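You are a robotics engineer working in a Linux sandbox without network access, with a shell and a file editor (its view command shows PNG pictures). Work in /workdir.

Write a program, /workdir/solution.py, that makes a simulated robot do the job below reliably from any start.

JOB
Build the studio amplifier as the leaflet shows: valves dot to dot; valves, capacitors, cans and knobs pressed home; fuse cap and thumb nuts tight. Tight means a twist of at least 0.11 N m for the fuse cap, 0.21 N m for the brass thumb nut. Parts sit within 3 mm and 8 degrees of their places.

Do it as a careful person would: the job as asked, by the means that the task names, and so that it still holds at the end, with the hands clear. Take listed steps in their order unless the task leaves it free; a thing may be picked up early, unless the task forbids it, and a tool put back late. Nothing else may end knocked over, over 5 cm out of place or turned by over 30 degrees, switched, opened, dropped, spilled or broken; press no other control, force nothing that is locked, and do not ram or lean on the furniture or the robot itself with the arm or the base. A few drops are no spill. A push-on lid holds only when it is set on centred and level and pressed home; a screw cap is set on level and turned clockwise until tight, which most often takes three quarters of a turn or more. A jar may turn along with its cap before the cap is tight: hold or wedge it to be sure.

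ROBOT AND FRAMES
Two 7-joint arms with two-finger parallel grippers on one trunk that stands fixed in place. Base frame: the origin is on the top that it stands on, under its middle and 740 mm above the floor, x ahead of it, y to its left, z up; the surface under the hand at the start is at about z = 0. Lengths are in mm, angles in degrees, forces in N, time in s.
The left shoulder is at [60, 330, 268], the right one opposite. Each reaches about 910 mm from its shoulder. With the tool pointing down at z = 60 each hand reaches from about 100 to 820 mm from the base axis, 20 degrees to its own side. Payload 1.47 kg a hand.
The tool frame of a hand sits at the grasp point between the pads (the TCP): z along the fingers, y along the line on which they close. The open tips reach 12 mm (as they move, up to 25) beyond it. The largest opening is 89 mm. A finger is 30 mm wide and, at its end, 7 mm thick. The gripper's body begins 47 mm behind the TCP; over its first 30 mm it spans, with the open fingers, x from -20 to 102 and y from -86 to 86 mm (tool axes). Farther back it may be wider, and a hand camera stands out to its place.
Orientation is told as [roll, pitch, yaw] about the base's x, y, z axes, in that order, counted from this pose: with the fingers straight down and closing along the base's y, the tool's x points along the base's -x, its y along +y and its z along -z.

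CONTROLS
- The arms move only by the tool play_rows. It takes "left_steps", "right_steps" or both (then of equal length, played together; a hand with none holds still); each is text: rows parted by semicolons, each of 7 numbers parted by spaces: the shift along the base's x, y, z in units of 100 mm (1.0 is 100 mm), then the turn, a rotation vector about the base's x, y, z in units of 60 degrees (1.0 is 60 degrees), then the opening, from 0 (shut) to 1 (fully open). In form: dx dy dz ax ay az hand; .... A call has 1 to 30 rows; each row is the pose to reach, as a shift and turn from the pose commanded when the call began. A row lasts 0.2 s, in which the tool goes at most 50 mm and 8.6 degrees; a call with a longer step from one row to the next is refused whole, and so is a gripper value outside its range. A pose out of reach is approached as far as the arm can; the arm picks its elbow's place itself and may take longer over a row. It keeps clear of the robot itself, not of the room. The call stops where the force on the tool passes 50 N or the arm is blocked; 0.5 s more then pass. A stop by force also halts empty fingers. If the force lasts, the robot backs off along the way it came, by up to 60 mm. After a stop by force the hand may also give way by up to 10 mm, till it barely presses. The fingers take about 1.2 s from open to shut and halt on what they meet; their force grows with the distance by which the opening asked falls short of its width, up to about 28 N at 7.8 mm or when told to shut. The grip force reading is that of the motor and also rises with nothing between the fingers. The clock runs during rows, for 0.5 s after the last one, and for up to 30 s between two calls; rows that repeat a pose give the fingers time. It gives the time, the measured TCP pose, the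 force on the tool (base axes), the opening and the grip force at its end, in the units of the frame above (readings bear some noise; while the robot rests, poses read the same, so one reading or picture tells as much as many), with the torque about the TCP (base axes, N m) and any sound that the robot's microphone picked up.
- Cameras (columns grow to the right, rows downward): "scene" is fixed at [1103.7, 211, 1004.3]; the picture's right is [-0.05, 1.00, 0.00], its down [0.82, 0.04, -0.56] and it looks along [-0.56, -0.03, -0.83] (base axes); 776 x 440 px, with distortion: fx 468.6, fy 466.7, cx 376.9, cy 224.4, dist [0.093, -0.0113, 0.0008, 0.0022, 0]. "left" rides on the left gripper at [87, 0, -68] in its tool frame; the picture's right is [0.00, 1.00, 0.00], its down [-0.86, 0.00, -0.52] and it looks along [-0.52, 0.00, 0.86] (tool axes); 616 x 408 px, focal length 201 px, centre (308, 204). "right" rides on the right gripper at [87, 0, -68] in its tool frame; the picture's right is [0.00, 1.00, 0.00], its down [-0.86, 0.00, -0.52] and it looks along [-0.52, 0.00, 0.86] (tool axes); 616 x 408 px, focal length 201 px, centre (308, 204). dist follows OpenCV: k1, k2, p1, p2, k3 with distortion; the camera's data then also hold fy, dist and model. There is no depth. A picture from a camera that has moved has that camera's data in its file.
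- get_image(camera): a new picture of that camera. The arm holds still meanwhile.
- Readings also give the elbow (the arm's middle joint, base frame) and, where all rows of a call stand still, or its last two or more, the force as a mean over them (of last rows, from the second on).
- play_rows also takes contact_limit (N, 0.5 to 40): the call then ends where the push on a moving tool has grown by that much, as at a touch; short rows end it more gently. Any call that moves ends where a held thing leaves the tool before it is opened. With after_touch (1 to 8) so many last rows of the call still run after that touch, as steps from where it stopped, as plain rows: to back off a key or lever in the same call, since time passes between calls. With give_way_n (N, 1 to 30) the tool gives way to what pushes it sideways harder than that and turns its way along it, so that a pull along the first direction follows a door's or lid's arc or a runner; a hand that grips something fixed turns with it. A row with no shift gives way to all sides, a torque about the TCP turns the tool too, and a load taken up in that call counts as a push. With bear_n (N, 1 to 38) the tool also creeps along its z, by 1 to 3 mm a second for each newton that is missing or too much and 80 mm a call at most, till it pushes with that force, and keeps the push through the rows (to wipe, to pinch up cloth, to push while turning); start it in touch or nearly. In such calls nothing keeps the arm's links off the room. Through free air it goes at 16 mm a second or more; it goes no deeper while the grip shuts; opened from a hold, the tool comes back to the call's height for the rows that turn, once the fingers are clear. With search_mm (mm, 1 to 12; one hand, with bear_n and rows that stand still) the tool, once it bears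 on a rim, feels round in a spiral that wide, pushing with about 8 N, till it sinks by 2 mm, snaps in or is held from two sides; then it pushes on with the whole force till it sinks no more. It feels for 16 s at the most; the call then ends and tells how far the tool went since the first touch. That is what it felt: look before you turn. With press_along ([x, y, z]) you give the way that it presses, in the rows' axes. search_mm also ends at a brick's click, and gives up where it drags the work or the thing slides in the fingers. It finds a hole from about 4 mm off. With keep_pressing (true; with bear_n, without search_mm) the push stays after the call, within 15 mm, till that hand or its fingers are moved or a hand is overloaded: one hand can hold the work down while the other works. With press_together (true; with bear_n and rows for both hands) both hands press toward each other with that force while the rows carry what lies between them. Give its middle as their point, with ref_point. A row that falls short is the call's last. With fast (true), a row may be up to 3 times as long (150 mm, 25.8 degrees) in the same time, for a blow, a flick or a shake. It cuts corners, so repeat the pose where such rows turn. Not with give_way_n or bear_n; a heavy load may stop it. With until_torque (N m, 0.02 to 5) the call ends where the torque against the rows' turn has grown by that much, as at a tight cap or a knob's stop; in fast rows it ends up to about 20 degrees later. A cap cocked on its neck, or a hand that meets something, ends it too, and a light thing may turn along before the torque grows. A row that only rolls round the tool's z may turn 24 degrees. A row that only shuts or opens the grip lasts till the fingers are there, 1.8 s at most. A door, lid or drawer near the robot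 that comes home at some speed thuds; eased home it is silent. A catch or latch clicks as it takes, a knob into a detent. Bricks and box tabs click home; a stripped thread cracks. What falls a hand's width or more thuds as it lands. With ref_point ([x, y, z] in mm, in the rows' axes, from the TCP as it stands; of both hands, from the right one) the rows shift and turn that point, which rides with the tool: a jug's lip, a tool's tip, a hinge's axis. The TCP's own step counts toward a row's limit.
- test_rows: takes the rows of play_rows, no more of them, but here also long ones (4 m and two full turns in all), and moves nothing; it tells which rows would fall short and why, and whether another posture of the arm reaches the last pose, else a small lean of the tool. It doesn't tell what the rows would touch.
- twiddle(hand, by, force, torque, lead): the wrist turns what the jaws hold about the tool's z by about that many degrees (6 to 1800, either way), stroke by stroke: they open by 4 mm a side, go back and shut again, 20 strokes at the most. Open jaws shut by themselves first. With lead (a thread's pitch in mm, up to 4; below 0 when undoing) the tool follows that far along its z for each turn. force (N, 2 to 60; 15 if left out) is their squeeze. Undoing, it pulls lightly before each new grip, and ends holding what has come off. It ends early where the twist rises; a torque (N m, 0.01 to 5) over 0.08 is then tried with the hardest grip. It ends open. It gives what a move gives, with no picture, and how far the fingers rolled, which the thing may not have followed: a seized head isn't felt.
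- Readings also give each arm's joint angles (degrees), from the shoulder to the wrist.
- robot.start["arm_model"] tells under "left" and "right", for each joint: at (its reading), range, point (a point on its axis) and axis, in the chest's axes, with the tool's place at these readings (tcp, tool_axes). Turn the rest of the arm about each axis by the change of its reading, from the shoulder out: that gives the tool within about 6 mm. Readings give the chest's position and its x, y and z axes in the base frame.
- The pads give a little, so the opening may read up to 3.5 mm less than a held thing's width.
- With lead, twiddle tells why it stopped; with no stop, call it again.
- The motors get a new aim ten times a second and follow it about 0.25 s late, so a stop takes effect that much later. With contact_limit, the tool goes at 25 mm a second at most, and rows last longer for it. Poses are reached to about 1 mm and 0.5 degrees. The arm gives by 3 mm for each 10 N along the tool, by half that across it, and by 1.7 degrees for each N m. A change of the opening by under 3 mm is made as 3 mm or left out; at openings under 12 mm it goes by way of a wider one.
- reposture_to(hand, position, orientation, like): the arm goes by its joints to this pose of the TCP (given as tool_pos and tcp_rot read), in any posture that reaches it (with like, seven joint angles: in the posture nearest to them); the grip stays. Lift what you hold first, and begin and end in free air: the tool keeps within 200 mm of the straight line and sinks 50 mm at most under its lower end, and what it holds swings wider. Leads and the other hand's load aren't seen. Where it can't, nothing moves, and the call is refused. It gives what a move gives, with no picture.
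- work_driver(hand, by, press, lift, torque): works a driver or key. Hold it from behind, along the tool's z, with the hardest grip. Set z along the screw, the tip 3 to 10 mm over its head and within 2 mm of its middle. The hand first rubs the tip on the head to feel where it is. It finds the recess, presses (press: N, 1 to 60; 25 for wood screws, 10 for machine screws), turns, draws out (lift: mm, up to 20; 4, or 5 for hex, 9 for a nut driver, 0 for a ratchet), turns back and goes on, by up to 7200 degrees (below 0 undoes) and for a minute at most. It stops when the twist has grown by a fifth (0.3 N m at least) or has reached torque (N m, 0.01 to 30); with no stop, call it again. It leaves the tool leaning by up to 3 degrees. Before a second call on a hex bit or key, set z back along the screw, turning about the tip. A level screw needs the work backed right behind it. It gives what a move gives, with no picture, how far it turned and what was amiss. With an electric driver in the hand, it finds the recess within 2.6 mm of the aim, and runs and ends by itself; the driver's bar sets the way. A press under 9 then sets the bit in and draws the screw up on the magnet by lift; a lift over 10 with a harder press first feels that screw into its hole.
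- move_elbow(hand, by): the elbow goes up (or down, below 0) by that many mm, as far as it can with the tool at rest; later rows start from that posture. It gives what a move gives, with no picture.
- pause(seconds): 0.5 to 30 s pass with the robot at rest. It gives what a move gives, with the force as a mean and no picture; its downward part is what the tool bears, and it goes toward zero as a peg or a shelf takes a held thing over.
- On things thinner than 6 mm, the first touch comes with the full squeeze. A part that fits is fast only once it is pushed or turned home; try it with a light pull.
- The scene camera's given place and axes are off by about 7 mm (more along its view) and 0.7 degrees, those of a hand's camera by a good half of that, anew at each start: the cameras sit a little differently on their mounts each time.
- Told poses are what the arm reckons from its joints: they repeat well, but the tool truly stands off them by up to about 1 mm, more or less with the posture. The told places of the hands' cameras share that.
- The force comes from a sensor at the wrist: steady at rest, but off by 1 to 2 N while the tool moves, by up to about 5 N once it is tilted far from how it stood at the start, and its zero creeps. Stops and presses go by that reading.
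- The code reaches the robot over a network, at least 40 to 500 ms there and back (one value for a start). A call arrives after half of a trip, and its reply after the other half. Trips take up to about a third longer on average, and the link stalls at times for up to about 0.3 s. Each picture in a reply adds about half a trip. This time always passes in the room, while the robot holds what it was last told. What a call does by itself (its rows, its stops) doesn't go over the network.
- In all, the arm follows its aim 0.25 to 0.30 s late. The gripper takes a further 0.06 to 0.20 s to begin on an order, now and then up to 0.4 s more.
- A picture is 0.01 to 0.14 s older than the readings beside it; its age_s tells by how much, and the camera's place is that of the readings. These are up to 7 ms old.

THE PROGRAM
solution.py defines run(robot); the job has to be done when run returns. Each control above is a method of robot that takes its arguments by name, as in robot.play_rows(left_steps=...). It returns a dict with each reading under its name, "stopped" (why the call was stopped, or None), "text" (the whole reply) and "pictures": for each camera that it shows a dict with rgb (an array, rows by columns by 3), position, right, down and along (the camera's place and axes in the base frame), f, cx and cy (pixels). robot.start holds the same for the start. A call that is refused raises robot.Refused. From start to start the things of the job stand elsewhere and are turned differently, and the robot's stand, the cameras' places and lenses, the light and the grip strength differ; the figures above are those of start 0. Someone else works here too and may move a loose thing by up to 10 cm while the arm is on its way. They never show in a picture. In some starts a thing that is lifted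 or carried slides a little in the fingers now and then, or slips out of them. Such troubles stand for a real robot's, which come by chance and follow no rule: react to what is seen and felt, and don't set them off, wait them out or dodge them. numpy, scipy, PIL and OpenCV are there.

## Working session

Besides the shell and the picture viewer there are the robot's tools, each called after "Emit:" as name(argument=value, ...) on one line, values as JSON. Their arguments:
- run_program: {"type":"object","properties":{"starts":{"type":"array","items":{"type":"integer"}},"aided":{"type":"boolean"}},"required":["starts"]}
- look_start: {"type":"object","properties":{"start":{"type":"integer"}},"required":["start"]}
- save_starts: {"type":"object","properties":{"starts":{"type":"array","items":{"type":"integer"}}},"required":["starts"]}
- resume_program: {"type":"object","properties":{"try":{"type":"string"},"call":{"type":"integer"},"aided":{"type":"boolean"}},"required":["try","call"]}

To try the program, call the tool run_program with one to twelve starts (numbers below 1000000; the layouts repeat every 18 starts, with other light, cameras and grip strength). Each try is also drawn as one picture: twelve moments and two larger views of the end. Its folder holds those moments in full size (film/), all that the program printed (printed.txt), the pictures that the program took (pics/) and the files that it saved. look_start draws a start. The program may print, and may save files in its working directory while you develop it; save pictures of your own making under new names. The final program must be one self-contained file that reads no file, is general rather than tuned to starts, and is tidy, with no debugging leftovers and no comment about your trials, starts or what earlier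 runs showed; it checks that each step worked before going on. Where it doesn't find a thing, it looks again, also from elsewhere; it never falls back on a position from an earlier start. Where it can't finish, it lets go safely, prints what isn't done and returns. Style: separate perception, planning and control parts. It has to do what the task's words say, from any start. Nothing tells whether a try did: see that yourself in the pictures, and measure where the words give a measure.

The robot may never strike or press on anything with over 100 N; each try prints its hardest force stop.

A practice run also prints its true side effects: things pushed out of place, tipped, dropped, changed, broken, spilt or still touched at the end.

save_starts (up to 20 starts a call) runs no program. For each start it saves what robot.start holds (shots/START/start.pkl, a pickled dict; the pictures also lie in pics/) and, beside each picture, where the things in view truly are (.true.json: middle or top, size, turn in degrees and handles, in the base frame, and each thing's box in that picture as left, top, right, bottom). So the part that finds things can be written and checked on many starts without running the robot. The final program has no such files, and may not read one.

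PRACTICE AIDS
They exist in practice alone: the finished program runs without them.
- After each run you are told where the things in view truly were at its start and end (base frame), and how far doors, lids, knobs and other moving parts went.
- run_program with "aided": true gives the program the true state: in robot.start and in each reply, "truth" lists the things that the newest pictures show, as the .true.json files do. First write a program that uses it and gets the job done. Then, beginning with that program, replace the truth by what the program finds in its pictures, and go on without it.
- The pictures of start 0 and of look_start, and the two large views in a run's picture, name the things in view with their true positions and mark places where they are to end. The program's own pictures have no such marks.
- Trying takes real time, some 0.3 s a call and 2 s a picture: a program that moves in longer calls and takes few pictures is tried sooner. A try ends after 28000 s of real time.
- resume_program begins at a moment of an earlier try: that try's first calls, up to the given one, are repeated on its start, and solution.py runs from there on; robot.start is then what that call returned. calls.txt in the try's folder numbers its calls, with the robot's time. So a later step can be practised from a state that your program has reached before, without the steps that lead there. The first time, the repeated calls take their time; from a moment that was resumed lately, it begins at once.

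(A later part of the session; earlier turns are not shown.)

```bash
cd /workdir && cat src/40_views* src/50_finding*
```

```text
# ======================================================================================================================
# Perception: pictures and outlines
# ======================================================================================================================

COLOURS = ["blue", "red", "brown", "dark", "dim", "brass", "metal", "wood", "detail"]


@dataclass
class Mount:
    """What has been learned about a camera: how it sits off its told place, and how it shows the white plate."""
    error: np.ndarray = field(default_factory=pose_of)
    white: np.ndarray = field(default_factory=lambda: np.ones(3))


class View:
    """A picture with the camera that took it and whatever of the hand stands in its way."""

    def __init__(self, picture, mount, blind=()):
        self.rgb, self.focal = picture["rgb"], picture["f"]
        self.centre = np.array([picture["cx"], picture["cy"]]) - 0.5
        if "dist" in picture:
            given = np.array([[self.focal, 0, self.centre[0]], [0, picture["fy"], self.centre[1]], [0, 0, 1]])
            wanted = np.array([[self.focal, 0, self.centre[0]], [0, self.focal, self.centre[1]], [0, 0, 1]])
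            self.rgb = cv2.undistort(self.rgb, given, np.array(picture["dist"], float), None, wanted)
        axes = Rotation.from_matrix(np.array([picture["right"], picture["down"], picture["along"]]).T).as_matrix()
        self.told, self.mount, self.blind = pose_of(picture["position"], axes), mount, list(blind)
        self.earlier = None      # a view from the same place, taken before the work began

    @property
    def pose(self):
        return self.told @ self.mount.error

    @property
    def eye(self):
        return self.pose[:3, 3]

    def project(self, points):
        """Pixels of the points; those behind the camera land outside the picture."""
        local = unplace(self.pose, points)
        return np.where(local[..., 2:] > 10, local[..., :2] / np.maximum(local[..., 2:], 10) * self.focal + self.centre, -99)

    def contains(self, pixels, border=2):
        height, width = self.rgb.shape[:2]
        return ((pixels >= border) & (pixels < np.array([width, height]) - 1 - border)).all(axis=-1)

    def sees(self, points, solids=()):
        unhidden = free_range([*self.blind, *solids], self.eye, points) > norm(points - self.eye) - 1.5
        return self.contains(self.project(points)) & unhidden

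    def depths(self, solids, coarse):
        """The depth at which the solids begin, for a coarser picture."""
        height, width = self.rgb.shape[:2]
        pixels = np.stack(np.meshgrid(np.arange(0, width + coarse, coarse), np.arange(0, height + coarse, coarse)), axis=-1)
        rays = np.dstack([(pixels - self.centre) / self.focal, np.ones(pixels.shape[:2])])
        depths = free_range([*self.blind, *solids], self.eye, place(self.pose, rays)) / norm(rays)
        return np.minimum(depths, 5000).astype(np.float32)

    def read(self, image, pixels):
        """An image of the picture's size, read between its pixels."""
        flat = np.asarray(pixels, np.float32).reshape(-1, 2)
        rows = np.resize(flat, (len(flat) // 1024 + 1, 1024, 2))
        values = cv2.remap(image, rows, None, cv2.INTER_LINEAR, borderMode=cv2.BORDER_REPLICATE)
        return values.reshape(-1, *image.shape[2:])[:len(flat)].reshape(pixels.shape[:-1] + image.shape[2:])

    def at(self, image, points):
        return self.read(image, self.project(points))

    @cached_property
    def tones(self):
        """Brightness and two colour differences, scaled so that a step looks alike in light and in shade."""
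        r, g, b = np.moveaxis(np.log(cv2.GaussianBlur(self.rgb.astype(np.float32), (0, 0), 0.6) + 40), -1, 0)
        return np.dstack([(r + g + b) / 3, 0.7 * (r - g), 0.45 * (r + g - 2 * b)])

    @cached_property
    def colours(self):
        """For each kind of surface, how much (0 to 1) every pixel looks like it."""
        r, g, b = np.moveaxis(cv2.GaussianBlur((self.rgb / self.mount.white).astype(np.float32), (0, 0), 0.7) + 0.02, -1, 0)
        light, redness, blueness = np.maximum(r, np.maximum(g, b)), np.log(r / g), np.log(b / g)
        contrast = norm(self.tones - cv2.medianBlur(self.tones, 5)) + norm(self.tones - cv2.blur(self.tones, (9, 9)))
        maps = {"blue": ramp(blueness - redness, 0.25, 0.5),
                "red": ramp(redness, 0.45, 0.7) * ramp(blueness, -0.45, -0.25),
                "brown": ramp(redness, 0.22, 0.38) * ramp(blueness, -0.15, -0.3) * ramp(light, 0.6, 0.45),
                "dark": ramp(light, 0.45, 0.16) * ramp(abs(redness), 0.55, 0.35),
                "dim": ramp(light, 0.6, 0.38),
                "brass": np.maximum(ramp(blueness, -0.45, -0.65) * ramp(light, 0.28, 0.4), ramp(g, 1.05, 1.15)),
                "metal": ramp(blueness, -0.2, -0.1) * ramp(light, 0.35, 0.5),
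                "wood": ramp(redness, 0.06, 0.13) * ramp(abs(blueness + 0.33), 0.25, 0.17) * ramp(light, 0.42, 0.55),
                "detail": ramp(cv2.blur(contrast, (3, 3)), 0.03, 0.1)}
        return (255 * np.dstack([maps[name] for name in COLOURS])).astype(np.uint8)


class EdgeProbe:
    """Short scans across a body's expected edges in several views, and how they move when the body or camera does."""
    STEP = 0.5

    def __init__(self, edges_for, pose, views, solids, reach):
        self.offsets = np.arange(-reach, reach + 0.01, self.STEP)
        scans = [self.scan(edges_for(unplace(pose, view.eye)), pose, view, solids) for view in views]
        self.strength, self.body, self.camera = (np.concatenate(column) for column in zip(*scans))
        self.view_index = np.concatenate([np.full(len(scan[0]), i) for i, scan in enumerate(scans)])

    def scan(self, edges, pose, view, solids):
        points = place(pose, edges.points)
        seen = np.flatnonzero(view.sees(points, solids))
        seen = seen[np.unique(view.project(points[seen]) // 2 @ (1, 1000), return_index=True)[1]]
        points, camera = points[seen], view.pose
        across = unit(np.cross(edges.tangents[seen] @ pose[:3, :3].T, points - view.eye))
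        polarity = np.sign(np.sum(across * (edges.brighter[seen] @ pose[:3, :3].T), axis=1))
        local, local_across = unplace(camera, points), across @ camera[:3, :3]
        gain = (view.focal / local[:, 2] / norm(local_across[:, :2]))[:, None]
        steps = np.r_[self.offsets[:2] - 2 * self.STEP, self.offsets, self.offsets[-2:] + 2 * self.STEP]
        normal = unit(local_across[:, None, :2])
        pixels = view.project(points)[:, None] + steps[:, None] * normal
        one, other = (view.read(view.tones, pixels + side * normal[..., ::-1] * (1, -1)) for side in (-0.8, 0.8))
        rise = (one[:, 4:] + other[:, 4:] - one[:, :-4] - other[:, :-4]) / 2
        strength = np.maximum(norm(rise) - 0.8 * norm(one - other)[:, 2:-2], 0)
        strength *= ramp(rise[..., 0] * polarity[:, None], -0.03, 0)
        return (strength, gain * np.hstack([across, np.cross(points - pose[:3, 3], across)]),
                -gain * np.hstack([local_across, np.cross(local, local_across)]))

    @cached_property
    def peaks(self):
        """Offsets and weights (0 to 1) of the edges that each scan crosses."""
        before, here, after = self.strength[:, :-2], self.strength[:, 1:-1], self.strength[:, 2:]
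        is_peak = (here > before) & (here >= after)
        shift = 0.5 * (before - after) / np.minimum(before - 2 * here + after, -1e-6)
        weight = is_peak * here ** 2 / (here ** 2 + 0.09 ** 2)
        order = np.argsort(-weight, axis=1)[:, :5]
        offsets = self.offsets[1:-1] + self.STEP * np.clip(shift, -1, 1)
        return np.take_along_axis(offsets, order, 1), np.take_along_axis(weight, order, 1)

    def match(self, moved, width):
        """Where each scan finds its edge near the expected offset, and how well (0 to 1)."""
        offsets, weight = self.peaks
        weight = weight * np.exp(-0.5 * ((offsets - moved[:, None]) / width) ** 2)
        return np.sum(weight * offsets, axis=1) / (weight.sum(axis=1) + 1e-9), weight.max(axis=1)

    def search(self, motion):
        """The step whose motion brings most scans onto an edge, found by narrowing rounds of trials."""
        offsets, weight = self.peaks
        table = (weight[:, None] * np.exp(-0.5 * ((offsets[:, None] - self.offsets[:, None]) / 1.2) ** 2)).max(axis=2)
        chance, size = np.random.default_rng(0), motion.shape[1]
        best = np.zeros((1, size))
        for spread, count in ((1.2, 100 * size), (0.45, 8 * size), (0.2, 8 * size)):
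            trials = np.vstack([best, (best + spread * chance.normal(size=(count, *best.shape))).reshape(-1, size)])
            column = np.rint((trials @ motion.T - self.offsets[0]) / self.STEP).astype(int)
            hits = table[np.arange(len(table)), np.clip(column, 0, table.shape[1] - 1)]
            best = trials[np.argsort(0.004 * np.sum(trials ** 2, axis=1) - hits.mean(axis=1))[:6]]
        return best[0]


def freedom(shifts=(), turns=(), pivot=(0, 0, 0)):
    """The ways in which a fit may move a body, each as large as the doubt about it: shifts (mm), and turns (degrees)
    about a pivot that is given from the body's origin."""
    turns = [np.r_[np.cross(pivot, v), v] for v in np.radians(turns)]
    return np.array([np.r_[v, 0, 0, 0] for v in shifts] + turns).reshape(-1, 6).T


def nudged(pose, twist):
    return pose_of(pose[:3, 3] + twist[:3], Rotation.from_rotvec(twist[3:]).as_matrix() @ pose[:3, :3])


@dataclass
class Fit:
    pose: np.ndarray
    support: float           # the share of the expected edges that the pictures show
    count: int               # how many points on them could be seen


def fit_outline(edges_for, pose, views, solids, body_freedom, reaches=(8, 4, 3), mount_freedom=freedom()):
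    """Moves a body (and, if allowed, the mount of the views' camera) until its edges lie on those of the pictures."""
    split = body_freedom.shape[1]
    total = np.zeros(split + mount_freedom.shape[1])
    quality = np.zeros(0)
    for reach in reaches:
        probe = EdgeProbe(edges_for, pose, views, solids, reach)
        motion = np.hstack([probe.body @ body_freedom, probe.camera @ mount_freedom])
        if len(motion) < 8:
            return Fit(pose, 0.0, len(motion))
        step = probe.search(motion) if reach > 4 else np.zeros_like(total)
        for width in np.geomspace(min(reach / 3, 1.6), 0.7, 8):
            found, quality = probe.match(motion @ step, width)
            weighted = motion.T * quality / (2 * width ** 2)
            step = np.linalg.solve(weighted @ motion + np.eye(len(step)), weighted @ found - total)
        total += step
        pose = nudged(pose, body_freedom @ step[:split])
        if len(step) > split:
            views[0].mount.error = views[0].mount.error @ nudged(pose_of(), mount_freedom @ step[split:])
    return Fit(pose, float(quality.mean()), len(quality))


# ======================================================================================================================
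# Perception: the chassis and the trays
# ======================================================================================================================

def spot_chassis(views):
    """A rough pose of the chassis from the pattern of its rings, or None."""
    cell, (x0, x1, y0, y1) = 2.5, (-100, 1000, -650, 750)
    plane = np.stack(np.meshgrid(np.arange(x0, x1, cell), np.arange(y0, y1, cell), [PLATE], indexing="ij"), -1)[:, :, 0]
    radius = np.hypot(*np.mgrid[-11:12, -11:12]) * cell
    ring = cv2.GaussianBlur(1 - ((radius > RING_RADII[0]) & (radius < RING_RADII[1])).astype(np.float32), (0, 0), 0.8)
    best_score, best_pose = 0.33, None
    for view in views:
        pixels = view.project(plane)
        flat = view.read(view.rgb.min(axis=2).astype(np.float32), pixels)
        flat[:, ::2] += 4                               # keeps blank regions from matching anything
        likeness = np.pad(cv2.matchTemplate(flat, ring, cv2.TM_CCOEFF_NORMED), 11) * view.contains(pixels)
        likeness = ndimage.maximum_filter(np.maximum(likeness, 0), 3)
        peaks = np.argwhere((likeness > 0.3) & (likeness == ndimage.maximum_filter(likeness, 9)))
        peaks = peaks[np.argsort(-likeness[tuple(peaks.T)])[:400]]
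        rings = np.array([(x, y, 0) for x, y in OPEN_RINGS + DRIVER_SOCKETS], float)
        for yaw, anchor in product(range(0, 360, 2), rings[2:5]):
            cells = peaks[:, None] + np.rint(((rings - anchor) @ turn(Z, yaw).T)[:, :2] / cell).astype(int)
            scores = likeness[tuple(np.moveaxis(np.clip(cells, 0, np.array(likeness.shape) - 1), -1, 0))].mean(axis=1)
            if len(scores) and scores.max() > best_score:
                middle = plane[tuple(peaks[scores.argmax()])] * (1, 1, 0) - turn(Z, yaw) @ anchor
                best_score, best_pose = scores.max(), pose_of(middle, turn(Z, yaw))
    return best_pose


def fit_fixture(fixture, views, solids, doubt, calibrate=False):
    """Fits a fixture by its edges; with views from all round, also the mount of their camera."""
    body = freedom([doubt * X, doubt * Y], [doubt / 3 * Z])
    mount = freedom(3 * np.eye(3), 0.5 * np.eye(3)) if calibrate else freedom()
    reaches = (14, 8, 4, 3) if doubt > 5 else (6, 3)
    return fit_outline(fixture.edges.facing, fixture.pose, views, [*solids, *fixture.solids], body, reaches, mount)


def white_of(chassis, views):
    """The colour that a camera gives to white, judged by the cream of the bare plate."""
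    spots = place(chassis.pose, [(x, y, PLATE) for x in range(-40, 130, 10) for y in (-38, 34)])
    colours = np.concatenate([view.at(view.rgb, spots[view.sees(spots, chassis.solids)]) for view in views])
    return np.median(colours, axis=0) / (1.05, 1.0, 0.9)


def spot_trays(views, solids):
    """For each of the two wooden trays that shows, its likeliest pose and the likeliest one crosswise to that."""
    cell = 5.0
    plane = np.stack(np.meshgrid(np.arange(-100, 1100, cell), np.arange(-650, 800, cell), [TRAY_TOP], indexing="ij"), -1)[:, :, 0]
    votes, seen = np.zeros(plane.shape[:2]), np.full(plane.shape[:2], 1e-12)
    for view in views:
        weight = view.sees(plane, solids) / norm(plane - view.eye) ** 2
        wood, grey = np.moveaxis(view.at(view.colours, plane)[..., [COLOURS.index("wood"), COLOURS.index("metal")]] / 255, -1, 0)
        votes, seen = votes + weight * (wood - grey), seen + weight
    wood = np.clip(2 * votes / seen, -1, 1).astype(np.float32)
    around = np.stack([*np.mgrid[-45:46, -45:46] * cell, np.zeros((91, 91))], axis=-1)
    found = []
    for fixture, yaw in product((VALVE_TRAY, SMALL_TRAY), range(0, 180, 3)):
        beyond = (np.abs(around @ turn(Z, yaw)) - fixture.shapes[0].half)[..., :2].max(axis=-1)
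        inner, outer = (beyond < 0) & (beyond > -20), (beyond > 0) & (beyond < 20)
        pattern = inner / inner.sum() + 0.5 * (beyond < 0) / (beyond < 0).sum() - 1.5 * outer / outer.sum()
        scores = cv2.filter2D(wood, -1, pattern.astype(np.float32), borderType=cv2.BORDER_CONSTANT) / 3
        best = np.unravel_index(scores.argmax(), scores.shape)
        found.append((scores[best], fixture, pose_of(plane[best] * (1, 1, 0), turn(Z, yaw))))
    guesses = {}
    for score, fixture, pose in sorted(found, key=lambda entry: -entry[0]):
        near = [other for other, poses in guesses.items() if norm(poses[0][:3, 3] - pose[:3, 3]) < 200]
        if score > 0.3 and not near and fixture not in guesses:
            guesses[fixture] = [pose]
        elif near == [fixture] and all(abs(pose[:3, 0] @ other[:3, 0]) < 0.5 for other in guesses[fixture]):
            guesses[fixture].append(pose)
    return guesses


def fit_tray(fixture, guesses, views, solids):
    """The tray where its rim and holes show best, starting from each guess and from half a turn further."""
    fits = [fit_fixture(fixture.at(spun(pose, yaw)), views, solids, 8) for pose in guesses for yaw in (0, 180)]
    return fixture.at(max(fits, key=lambda fit: fit.support).pose)

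# ======================================================================================================================
# Perception: loose parts
# ======================================================================================================================

@dataclass(eq=False)
class Part:
    kind: Kind
    pose: np.ndarray
    score: float = 1.0
    examined: bool = False   # whether it has been looked at closely from all round
    oriented: bool = False   # whether it is known which way round it is
    failed: tuple = ()       # the grasps to which the hands found no way

    @property
    def axis(self):
        return self.pose[:3, 2]

    @property
    def middle(self):
        return place(self.pose, self.kind.height / 2 * Z)

    @property
    def upright(self):
        return angle_between(self.axis, Z) < 6

    @property
    def solids(self):
        return [solid.placed(self.pose) for solid in self.kind.solids]

    @property
    def span(self):
        """Its size between the pads, for a part that is given in a tool's frame."""
        return self.kind.height if abs(self.axis[1]) > 0.7 else self.kind.width

    def tried(self, side, grips):
        """Which of these grips are like one that has failed with this arm."""
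        alike = np.zeros(len(grips), bool)
        for grasp in self.failed:
            alike |= (grasp.side == side) & (angle_between(grips[:, :3, 1:3].transpose(0, 2, 1), grasp.grip[:3, 1:3].T).max(axis=1) < 40)
        return alike

    def rested(self, level):
        """The part as it would come to stand or lie on a surface at this height."""
        standing = abs(self.axis[2]) > 0.7
        axis = np.sign(self.axis[2]) * Z if standing else unit(self.axis * (1, 1, 0))
        middle = np.r_[self.middle[:2], level + (self.kind.height / 2 if standing else self.kind.radius)]
        return replace(self, pose=pose_of(middle - self.kind.height / 2 * axis, least_turn(self.axis, axis) @ self.pose[:3, :3]))

    def overlaps(self, solids):
        """Whether it would have to lie inside these solids."""
        kind = self.kind
        radius = min(kind.radius, (kind.height - kind.sunk) / 2, 14)
        core = np.linspace(kind.sunk + radius, kind.height - radius, 6)[:, None] * Z
        return clearance(solids, place(self.pose, core)).min() < radius - 5


class ColourVolume:
    """For every cell of a block of space, how far the views that see it agree on each colour."""
    CELL = 4.0

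    def __init__(self, views, solids, centre, half_span):
        self.origin = np.array([centre[0] - half_span, centre[1] - half_span, 1.0])
        self.shape = np.array([2 * half_span // self.CELL, 2 * half_span // self.CELL, 40], int)
        cells = (self.origin + self.CELL * np.indices(self.shape).reshape(3, -1).T).astype(np.float32)
        votes, total = np.zeros((len(cells), len(COLOURS)), np.float32), np.full(len(cells), 0.6, np.float32)
        for view in views:
            pose = view.pose.astype(np.float32)
            local = (cells - pose[:3, 3]) @ pose[:3, :3]
            pixels = local[:, :2] * (view.focal / np.maximum(local[:, 2:], 1)) + view.centre.astype(np.float32)
            seen = np.flatnonzero(view.contains(pixels) & (local[:, 2] > 60))
            seen = seen[view.read(ndimage.minimum_filter(view.depths(solids, 4), 2), pixels[seen] / 4) > local[seen, 2] - 3]
            aslant = ramp(norm(cells[seen, :2] - pose[:2, 3]) / pose[2, 3], -0.1, 0.45)
            weight = aslant * np.minimum(1.1, 1.4 * view.focal / local[seen, 2]) ** 2
            votes[seen] += view.read(view.colours, pixels[seen]) * weight[:, None]
            total[seen] += weight
        self.agreement = votes / (255 * total[:, None])

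    def read(self, points, colour):
        cells = np.clip(np.rint((points - self.origin) / self.CELL).astype(int), 0, self.shape - 1)
        return self.agreement[np.ravel_multi_index(np.moveaxis(cells, -1, 0), self.shape), COLOURS.index(colour)]

    def likeness(self, kind, feet, axes):
        """How well a kind's colours show, for parts at these places."""
        shown = [self.read(feet + axes @ point, colour) for point, colour in kind.cues]
        around = [self.read(feet + axes @ point, kind.cues[0][1]) for point in kind.surround]
        return np.exp(np.log(np.array(shown) + 0.1).mean(axis=0)) - 0.1 - 0.4 * np.mean(around, axis=0)

    def guesses(self, kind, ways, count, ground):
        """The likeliest distinct poses of a kind that rests in one of these ways."""
        point, colour = kind.cues[0]
        plan = self.origin * (1, 1, 0) + self.CELL * np.indices([*self.shape[:2], 1]).reshape(3, -1).T
        level, found = ground(plan), []
        for axes, height in ways:
            cues = plan + (level + height + (axes @ point)[2])[:, None] * Z
            feet = cues[(level + height >= 0) & (self.read(cues, colour) > 0.15)] - axes @ point
            scores = self.likeness(kind, feet, axes)
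            best = np.argsort(-scores)[:3000 // len(ways) + 30]
            found += [Part(kind, pose_of(feet[i], axes), scores[i]) for i in best if scores[i] > 0.12]
        found.sort(key=lambda part: -part.score)
        ends = np.array([[part.pose[:3, 3], place(part.pose, kind.cues[-1][0])] for part in found])
        chosen, free = [], np.ones(len(found), bool)
        while free.any() and len(chosen) < count:
            best = int(np.argmax(free))
            chosen.append(found[best])
            free &= norm(ends - ends[best]).max(axis=1) > min(16, 1.5 * kind.radius)
        return chosen


def resting_ways(kind):
    """The axes and the height of the foot, in groups: a part stands (perhaps in a hole), lies or leans."""
    if kind is GUARD:
        return [[(turn(Z, yaw), 0) for yaw in range(0, 180, 4)]]
    groups = [[(np.eye(3), -sunk) for sunk in {0, kind.sunk}],
              [(turn(Z, yaw) @ turn(Y, 90), kind.radius) for yaw in range(0, 360, 10)]]
    if kind.height > 75:
        groups.append([(turn(Z, yaw) @ turn(Y, tilt), height)
                       for yaw in range(0, 360, 12) for tilt in (22, 34, 48, 66) for height in (3, 10)])
    return groups


def plausibility(axis):
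    """Parts mostly stand or lie, and seldom lean."""
    return 1.0 if axis[2] > 0.9999 else 0.9 if abs(axis[2]) < 0.15 else 0.8


def fit_part(part, views, solids, doubt):
    """The part where its outline fits the views best, scored by how much of that outline shows."""
    kind, pose = part.kind, part.pose
    if abs(part.axis[2]) > 0.9999:
        ways = freedom([doubt * X, doubt * Y], [doubt / 2 * Z] if kind is GUARD else [])
    elif abs(part.axis[2]) < 0.15:
        across = np.cross(Z, part.axis)
        ways = freedom([2 * doubt * part.axis, doubt * across, 0.7 * Z], [1.5 * doubt * Z, 1.5 * across],
                       part.middle - pose[:3, 3])
    else:
        ways = freedom(doubt * np.eye(3), 1.5 * doubt * pose[:3, :2].T, part.middle - pose[:3, 3])
    fit = fit_outline(kind.outline, pose, views, solids, ways, (8, 4, 3) if doubt > 2 else (5, 3))
    return Part(kind, fit.pose, fit.support * fit.count / (fit.count + 10))


def fit_held(part, tool, pivot, view, solids):
    """A part in the fingers where it fits a view best, and whether it has slid between the pads or swung about them.
    A barrel-shaped bulb may also rock from pad to pad."""
    (x, y, z), pivot = tool[:3, :3].T, pivot - part.pose[:3, 3]
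    fits = []
    for slid, reaches in ((1, (5, 3)), (6, (18, 8, 4, 3))):
        rock = 1.2 * slid if part.kind is OUTPUT else 0.4
        ways = freedom([slid * x, 0.4 * y, slid * z], [1.4 * slid * y, rock * x, 0.4 * z], pivot)
        fits.append(fit_outline(part.kind.outline, part.pose, [view], solids, ways, reaches))
    slid = fits[1].support > 1.2 * fits[0].support
    return Part(part.kind, fits[slid].pose, fits[slid].support), slid


def variants(part):
    """Poses that are easily mistaken for that of a lying or leaning part."""
    cue = place(part.pose, part.kind.cues[0][0])
    if abs(part.axis[2]) < 0.15:
        poses = [swung(part.pose, turn(Z, yaw), cue) for yaw in (0, 180)]
        poses = [shifted(pose, shift * part.axis) for pose in poses for shift in (-24, -6, 6, 24)]
    else:
        poses = [swung(part.pose, turn(axis, 10), cue) for axis in spokes(np.arange(0, 360, 60))]
    return [Part(part.kind, pose) for pose in poses]


def find_parts(wanted, views, solids, centre, half_span, ground):
    """The parts that show within a square of the bench, as many of each kind as are wanted at the most."""
    volume = ColourVolume(views, solids, centre, half_span)

    def judge(guess):
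        near = sorted(views, key=lambda view: norm(view.eye - guess.middle) + 1e4 * ~view.sees(guess.middle, solids))
        part = fit_part(guess, near[:5], solids, 3)
        if 0.97 < part.axis[2] < 0.9999:
            return Part(part.kind, part.pose, 0.0)
        likeness = volume.likeness(part.kind, part.pose[:3, 3], part.pose[:3, :3])
        part.score *= np.sqrt(max(likeness, 0)) * plausibility(part.axis) * (not part.overlaps(solids))
        return part

    candidates = []
    for kind in dict.fromkeys(wanted):
        for rank, ways in enumerate(resting_ways(kind)):
            count = (60 if kind is FUSE else 3 * wanted.count(kind) + 3) // (2 if rank else 1)
            parts = sorted(map(judge, volume.guesses(kind, ways, count, ground)), key=lambda part: -part.score)
            if rank and kind.height > 75:
                parts += [judge(guess) for part in parts[:2] if part.score > 0.08 for guess in variants(part)]
            candidates += parts
    found, wanted = [], list(wanted)
    for part in sorted(candidates, key=lambda part: -part.score):
        if part.kind in wanted and part.score > 0.1 and not part.overlaps([s for other in found for s in other.solids]):
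            wanted.remove(part.kind)
            found.append(part)
    return found


# ======================================================================================================================
# Perception: which way round a part is
# ======================================================================================================================

def mark_contrast(part, view, solids):
    """For each turn of the part about its axis, how plainly a view shows its mark there, and what that counts for."""
    mark = part.kind.mark

    def near_mark(eye):
        edges = part.kind.outline(eye)
        return edges.where((edges.points[:, 2] > mark.band[0]) & (edges.points[:, 2] < mark.band[1]))

    pose = fit_outline(near_mark, part.pose, [view], solids, freedom(1.5 * part.pose[:3, :2].T), (4, 3)).pose
    turns = Rotation.from_euler("z", np.arange(360)[:, None], degrees=True).as_matrix().transpose(0, 2, 1)
    light, dark = place(pose, mark.light @ turns), place(pose, mark.dark @ turns)
    sight = view.eye - light.mean(axis=1)
    squareness = np.sum(unit(sight) * (mark.normal @ turns @ pose[:3, :3].T), axis=1)
    weight = ramp(squareness, 0.12, 0.6) * np.minimum(1, 170 / norm(sight)) ** 2 * view.sees(light.mean(axis=1), solids)
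    return view.at(view.tones, light)[..., 0].mean(axis=1) - view.at(view.tones, dark)[..., 0].mean(axis=1), weight


def read_mark(part, views, solids, within=180):
    """By how much the part's frame has to turn about its axis to lie on its mark, or None if no mark shows."""
    contrasts, weights = zip(*(mark_contrast(part, view, solids) for view in views))
    plainness = np.sum(np.multiply(contrasts, weights), axis=0) / (np.sum(weights, axis=0) + 0.15)
    best = int(np.argmax(plainness * (np.abs(wrap(np.arange(360))) <= within)))
    if plainness[best] < part.kind.mark.least_contrast:
        return None
    hump = best + np.arange(-15, 16)
    return wrap(np.average(hump, weights=np.maximum(plainness[hump % 360] - 0.6 * plainness[best], 0)))
```

```bash
cd /workdir && cat src/55_bench* src/60_planning* 
```

```text
# ======================================================================================================================
# Perception: what is known of the bench
# ======================================================================================================================

class Bench:
    """The chassis, the trays and the parts where they were last seen."""

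    def __init__(self):
        self.chassis = None
        self.trays = {}          # by their models
        self.loose = []
        self.fitted = []         # in the chassis' frame

    @property
    def fixtures(self):
        return [self.chassis, *self.trays.values()] if self.chassis else []

    @property
    def assembly(self):
        return [Part(part.kind, self.chassis.pose @ part.pose) for part in self.fitted]

    def solids(self, without=None):
        things = [*self.fixtures, *self.assembly, *(part for part in self.loose if part is not without)]
        return [BENCH, *MAST, *COLUMNS, *(solid for thing in things for solid in thing.solids)]

    def obstacles(self, without=None):
        """The solids, and the room that the hands keep out of: all that is low till both trays have been surveyed,
        and then the strip behind the work where the leaflet leans."""
        if len(self.trays) < len(STOCK):
            return [*self.solids(), Solid.box((-200, -900, 0), (1200, 900, 195))]
        valves, small = self.trays[VALVE_TRAY], self.trays[SMALL_TRAY]
        along = small.pose[:3, 3] - valves.pose[:3, 3]
        frame = pose_of(valves.pose[:3, 3] + along / 2, turn(Z, bearing(along)))
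        rear = unplace(frame, small.solids[0].skin(300))[:, 1].max()
        strip = Solid.box((-120, 0, -20), (norm(along) / 2 + 270, 60, 310))
        return [*self.solids(without), strip.placed(frame @ pose_of((rear + 45) * Y, turn(X, -28)))]

    def ground(self, points):
        """The height of what parts would rest on at these points."""
        level = np.zeros(points.shape[:-1])
        for fixture in self.fixtures:
            level[fixture.solids[0].distance(points * (1, 1, 0) + Z) < 0] = fixture.top
        return level

    def outside(self, points):
        """How far points lie outside the outline round all fixtures, within which there surely is bench."""
        corners = np.concatenate([fixture.solids[0].skin(400) for fixture in self.fixtures])
        sides = ConvexHull(corners[:, :2]).equations
        return (points[..., :2] @ sides[:, :2].T + sides[:, 2]).max(axis=-1)

    @property
    def missing(self):
        kinds = [kind for kinds in STOCK.values() for kind in kinds]
        for part in [*self.loose, *self.fitted]:
            kinds.remove(part.kind)
        return kinds

    def tray_of(self, kind):
        return next(self.trays[model] for model, kinds in STOCK.items() if kind in kinds)

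    def add(self, part):
        """Takes in a part that was found. Till its mark is read, it counts as packed square to its tray;
        a capacitor that stands in its hole is taken to be so."""
        if not part.upright:
            level = unplace(part.pose, part.pose[:3, 3] + np.cross(Z, part.axis))
            part.pose = spun(part.pose, bearing(level) - 90)
        elif part.kind is not GUARD:
            part.pose = pose_of(part.pose[:3, 3], self.tray_of(part.kind).pose[:3, :3])
            part.oriented = part.kind is CAPACITOR and 0 < part.pose[2, 3] < TRAY_TOP - 5
        self.loose.append(part)

# ======================================================================================================================
# Planning: reach and paths
# ======================================================================================================================

class Linkage:
    """An arm's joints, worked out for many postures at once."""

    def __init__(self, model, chest):
        self.zero, self.range = np.array(model["at"]), np.array(model["range"])
        self.points, self.axes = np.array(model["point"]) + chest, unit(model["axis"])
        self.tool = pose_of(np.array(model["tcp"]) + chest, Rotation.from_matrix(np.array(model["tool_axes"]).T).as_matrix())
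        self.roll = np.sign(self.axes[6] @ self.tool[:3, 2])

    def forward(self, joints):
        """Tool poses, and a point on each joint's axis with its direction."""
        chain, points, axes = np.tile(np.eye(4), (len(joints), 1, 1)), [], []
        for point, axis, angles in zip(self.points, self.axes, (joints - self.zero).T):
            points.append(chain[:, :3, :3] @ point + chain[:, :3, 3])
            axes.append(chain[:, :3, :3] @ axis)
            link = np.tile(np.eye(4), (len(joints), 1, 1))
            link[:, :3, :3] = Rotation.from_rotvec(np.radians(angles)[:, None] * axis).as_matrix()
            link[:, :3, 3] = point - link[:, :3, :3] @ point
            chain = chain @ link
        return chain @ self.tool, np.stack(points, axis=1), np.stack(axes, axis=1)

    def solve(self, joints, goals, rounds, elbow_up=False):
        """Postures near the given ones that reach the goals, and by how much (mm) they miss."""
        limits = self.range + (4, -4)
        limits[3] = (36, 177)                           # keeps the elbow from folding or stretching all the way
        for done in range(rounds + 1):
            tools, points, axes = self.forward(joints)
            twist = Rotation.from_matrix(goals[:, :3, :3] @ tools[:, :3, :3].transpose(0, 2, 1)).as_rotvec()
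            error = np.hstack([(goals[:, :3, 3] - tools[:, :3, 3]) / 300, twist])
            if done == rounds or (not elbow_up and np.abs(error).max() < 1e-3):
                break
            slope = np.concatenate([np.cross(axes, tools[:, None, :3, 3] - points) / 300, axes], axis=2)
            if elbow_up:
                slope[:, 2] = 0
            gram = slope.transpose(0, 2, 1) @ slope + 2e-3 * np.eye(6)
            step = (slope @ np.linalg.solve(gram, error[..., None]))[..., 0]
            joints = joints + np.degrees(step) / np.maximum(1, np.abs(step).max(axis=1) / 0.5)[:, None]
            if elbow_up:
                joints[:, 6] = wrap(joints[:, 6])
                limits[6] = (-180, 180)
            joints = np.clip(joints, *limits.T)
        return joints, 300 * norm(error)

    def posture_for(self, goals):
        """The posture with the elbow up for each goal, and whether it reaches the goal with room to spare."""
        goals = np.asarray(goals)
        wrist = goals[:, :3, 3] - 200 * goals[:, :3, 2] - self.points[0]
        joints = np.tile([0.0, -10, 0, 80, 0, 80, 0], (len(goals), 1))
        joints[:, 0] = bearing(wrist.T) * np.sign(self.axes[0, 2])
        local = self.forward(joints)[0][:, :3, :3].transpose(0, 2, 1) @ goals[:, :3, :3]
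        joints[:, 6] = self.roll * np.degrees(np.arctan2(local[:, 1, 0] - local[:, 0, 1], local[:, 0, 0] + local[:, 1, 1]))
        joints, miss = self.solve(joints, goals, 14, elbow_up=True)
        easy = (np.abs(joints[:, 6]) < 165) & (np.abs(joints[:, 4]) < 150) & (joints[:, 5] > 15)
        return joints, (miss < 1) & easy & (self.shoulder_gap(goals) > 0)

    def shoulder_gap(self, tools):
        """How far the hand's camera and the wrist stay from the shoulders' uprights, beyond what the robot insists on."""
        own, other = self.points[0, :2], self.points[0, :2] * (1, -1)
        camera, wrist = (tools[:, :2, :3] @ point + tools[:, :2, 3] for point in (CAMERA_IN_TOOL, -200 * Z))
        return np.min([norm(camera - own) - 165, norm(wrist - own) - 165, norm(camera - other) - 175, norm(wrist - other) - 192], axis=0)

    def forearm_clearance(self, joints, solids):
        points = self.forward(joints)[1]
        along = np.linspace(0, 1, 7)[:, None]
        forearm = points[:, None, 3] * (1 - along) + points[:, None, 5] * along
        return clearance([solid for solid in solids if solid not in COLUMNS], forearm, 80).min(axis=1) - 55


@lru_cache(maxsize=None)
def hand_skin(opening):
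    """Points on the fingers and on the rest of the hand, in the tool's frame."""
    fingers = finger_solids(opening)
    return (np.concatenate([solid.skin(7) for solid in fingers[:6]]),
            np.concatenate([solid.skin(11 if solid.half[2] < 30 else 18) for solid in fingers[6:] + HAND_SOLIDS]))


def hand_clearance(tools, opening, solids, load=()):
    """For each tool pose, the room round the hand and round what it holds (solids in the tool's frame)."""
    tools = np.asarray(tools)
    fingers, body = hand_skin(round(opening))
    points = np.concatenate([body, fingers, *(solid.skin(9) for solid in load)])
    room = clearance(solids, points @ tools[:, :3, :3].transpose(0, 2, 1) + tools[:, None, :3, 3], 30)
    room[:, :len(body)] -= 3
    return room.min(axis=1)


def glide(start, goal, stride, swing, long_way=False, round_about=None):
    """Evenly spaced poses from after the start to the goal, turning about the vertical by the short or the long way,
    along a straight line or an arc round a point."""
    yaw = wrap(heading_of(goal) - heading_of(start))
    if long_way:
        yaw -= np.copysign(360, yaw)
    rest = rotation_vector(start[:3, :3].T @ turn(Z, -yaw) @ goal[:3, :3])
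    centre = np.zeros(3) if round_about is None else round_about
    near, far = start[:3, 3] - centre, goal[:3, 3] - centre
    arc = 0 if round_about is None else bearing(far) - bearing(near)
    far = turn(Z, -arc) @ far
    length = np.hypot(norm(far - near), np.radians(arc) * max(norm(near[:2]), norm(far[:2])))
    count = max(1, int(np.ceil(max(length / stride, np.hypot(yaw, norm(rest)) / swing))))
    return [pose_of(centre + turn(Z, share * arc) @ (near + share * (far - near)),
                    turn(Z, share * yaw) @ start[:3, :3] @ Rotation.from_rotvec(share * rest, degrees=True).as_matrix())
            for share in np.arange(1, count + 1) / count]


def lifted(linkage, tool, height):
    """The pose raised to a height, and drawn toward the shoulder or pushed from it if it is out of reach there."""
    top = shifted(tool, max(0, height - tool[2, 3]) * Z)
    inward = unit((linkage.points[0] - top[:3, 3]) * (1, 1, 0))
    options = [shifted(top, distance * inward) for distance in (0, 20, -30, 45, -60, 80, -100, 120)]
    return options[int(np.argmax(linkage.posture_for(options)[1]))]


def plan_path(linkage, joints, start, goal, opening, solids, load, lowest=0.0):
    """Legs of poses from start to goal that keep clear of the solids and that the arm can follow, or None."""
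    def routes():
        if lowest <= min(start[2, 3], goal[2, 3]):
            yield [goal]
        for height in max(start[2, 3], goal[2, 3], lowest) + np.array([0, 50, 110, 190]):
            yield [lifted(linkage, start, height), lifted(linkage, goal, height), goal]

    needed = min(14, hand_clearance([start, goal], opening, solids, load).min() - 1.5)
    for corners in routes():
        for long_way in (False, True):
            legs = [glide(here, there, 22, 9, long_way and abs(wrap(heading_of(there) - heading_of(here))) > 1,
                          linkage.points[0])
                    for here, there in zip([start] + corners, corners) if not np.allclose(here, there)]
            poses = [pose for leg in legs for pose in leg]
            if not poses:
                return []
            postures = follow(linkage, joints, poses)
            gaps = linkage.shoulder_gap(np.array([start, *poses]))
            if postures is not None and gaps.min() > min(-8, gaps[0] - 2):
                if (linkage.forearm_clearance(postures, solids).min() > 0
                        and hand_clearance(poses, opening, solids, load).min() >= needed):
                    return legs
                break
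    return None


def follow(linkage, joints, poses):
    """The postures that the arm takes along these poses, or None if it falls short."""
    postures = [np.array([joints], float)]
    for pose in poses:
        posture, miss = linkage.solve(postures[-1], pose[None], 4)
        if miss[0] > 8:
            return None
        postures.append(posture)
    return np.concatenate(postures[1:])


def camera_on(target, distance, heading, elevation, lean=None):
    """The tool pose whose camera looks at the target along this heading, down by this elevation."""
    sight = turn(Z, heading) @ turn(Y, elevation) @ X
    axes = tool_axes(heading, 90 - elevation - CAMERA_TILT if lean is None else lean)
    return pose_of(target - distance * sight - axes @ CAMERA_IN_TOOL, axes)


def first_free(linkage, tools, opening, solids, room=15, load=()):
    """The first of these tool poses that the arm can take with this much room, or None."""
    if len(tools):
        joints, reachable = linkage.posture_for(tools)
        for tool in np.array(tools)[reachable & (linkage.forearm_clearance(joints, solids) > 12)]:
            if hand_clearance([tool], opening, solids, load)[0] >= room:
                return tool
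    return None


def fanned(angle, step, count):
    """An angle, followed by its neighbours on either side."""
    return angle + step * np.array(sorted(range(-count, count + 1), key=abs))


def overviews(centre, heading, distance):
    """Poses from which a hand's camera sees the surroundings of a point, the best first."""
    return [camera_on(centre, distance, angle, elevation, lean)
            for elevation, lean in ((66, 0), (75, 0), (70, -10), (66, 14), (84, -10)) for angle in fanned(heading, 15, 2)]


def close_ups(point, heading, solids):
    """Poses from which a hand's camera sees a point from nearby and aslant, the best first."""
    options = [(abs(angle - heading) / 15 + abs(elevation - 47) / 8 + (distance - 165) / 25 + aside / 25,
                camera_on(point, distance, angle, elevation, 90 - elevation - aside))
               for angle, elevation, distance, aside in product(fanned(heading, 18, 4), (37, 47, 57, 68), (165, 205, 250), (8, 30))]
    tools = np.array([tool for _, tool in sorted(options, key=lambda option: option[0])])
    eyes = tools[:, :3, :3] @ CAMERA_IN_TOOL + tools[:, :3, 3]
    return tools[free_range(solids, point, eyes) > norm(eyes - point)]
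```

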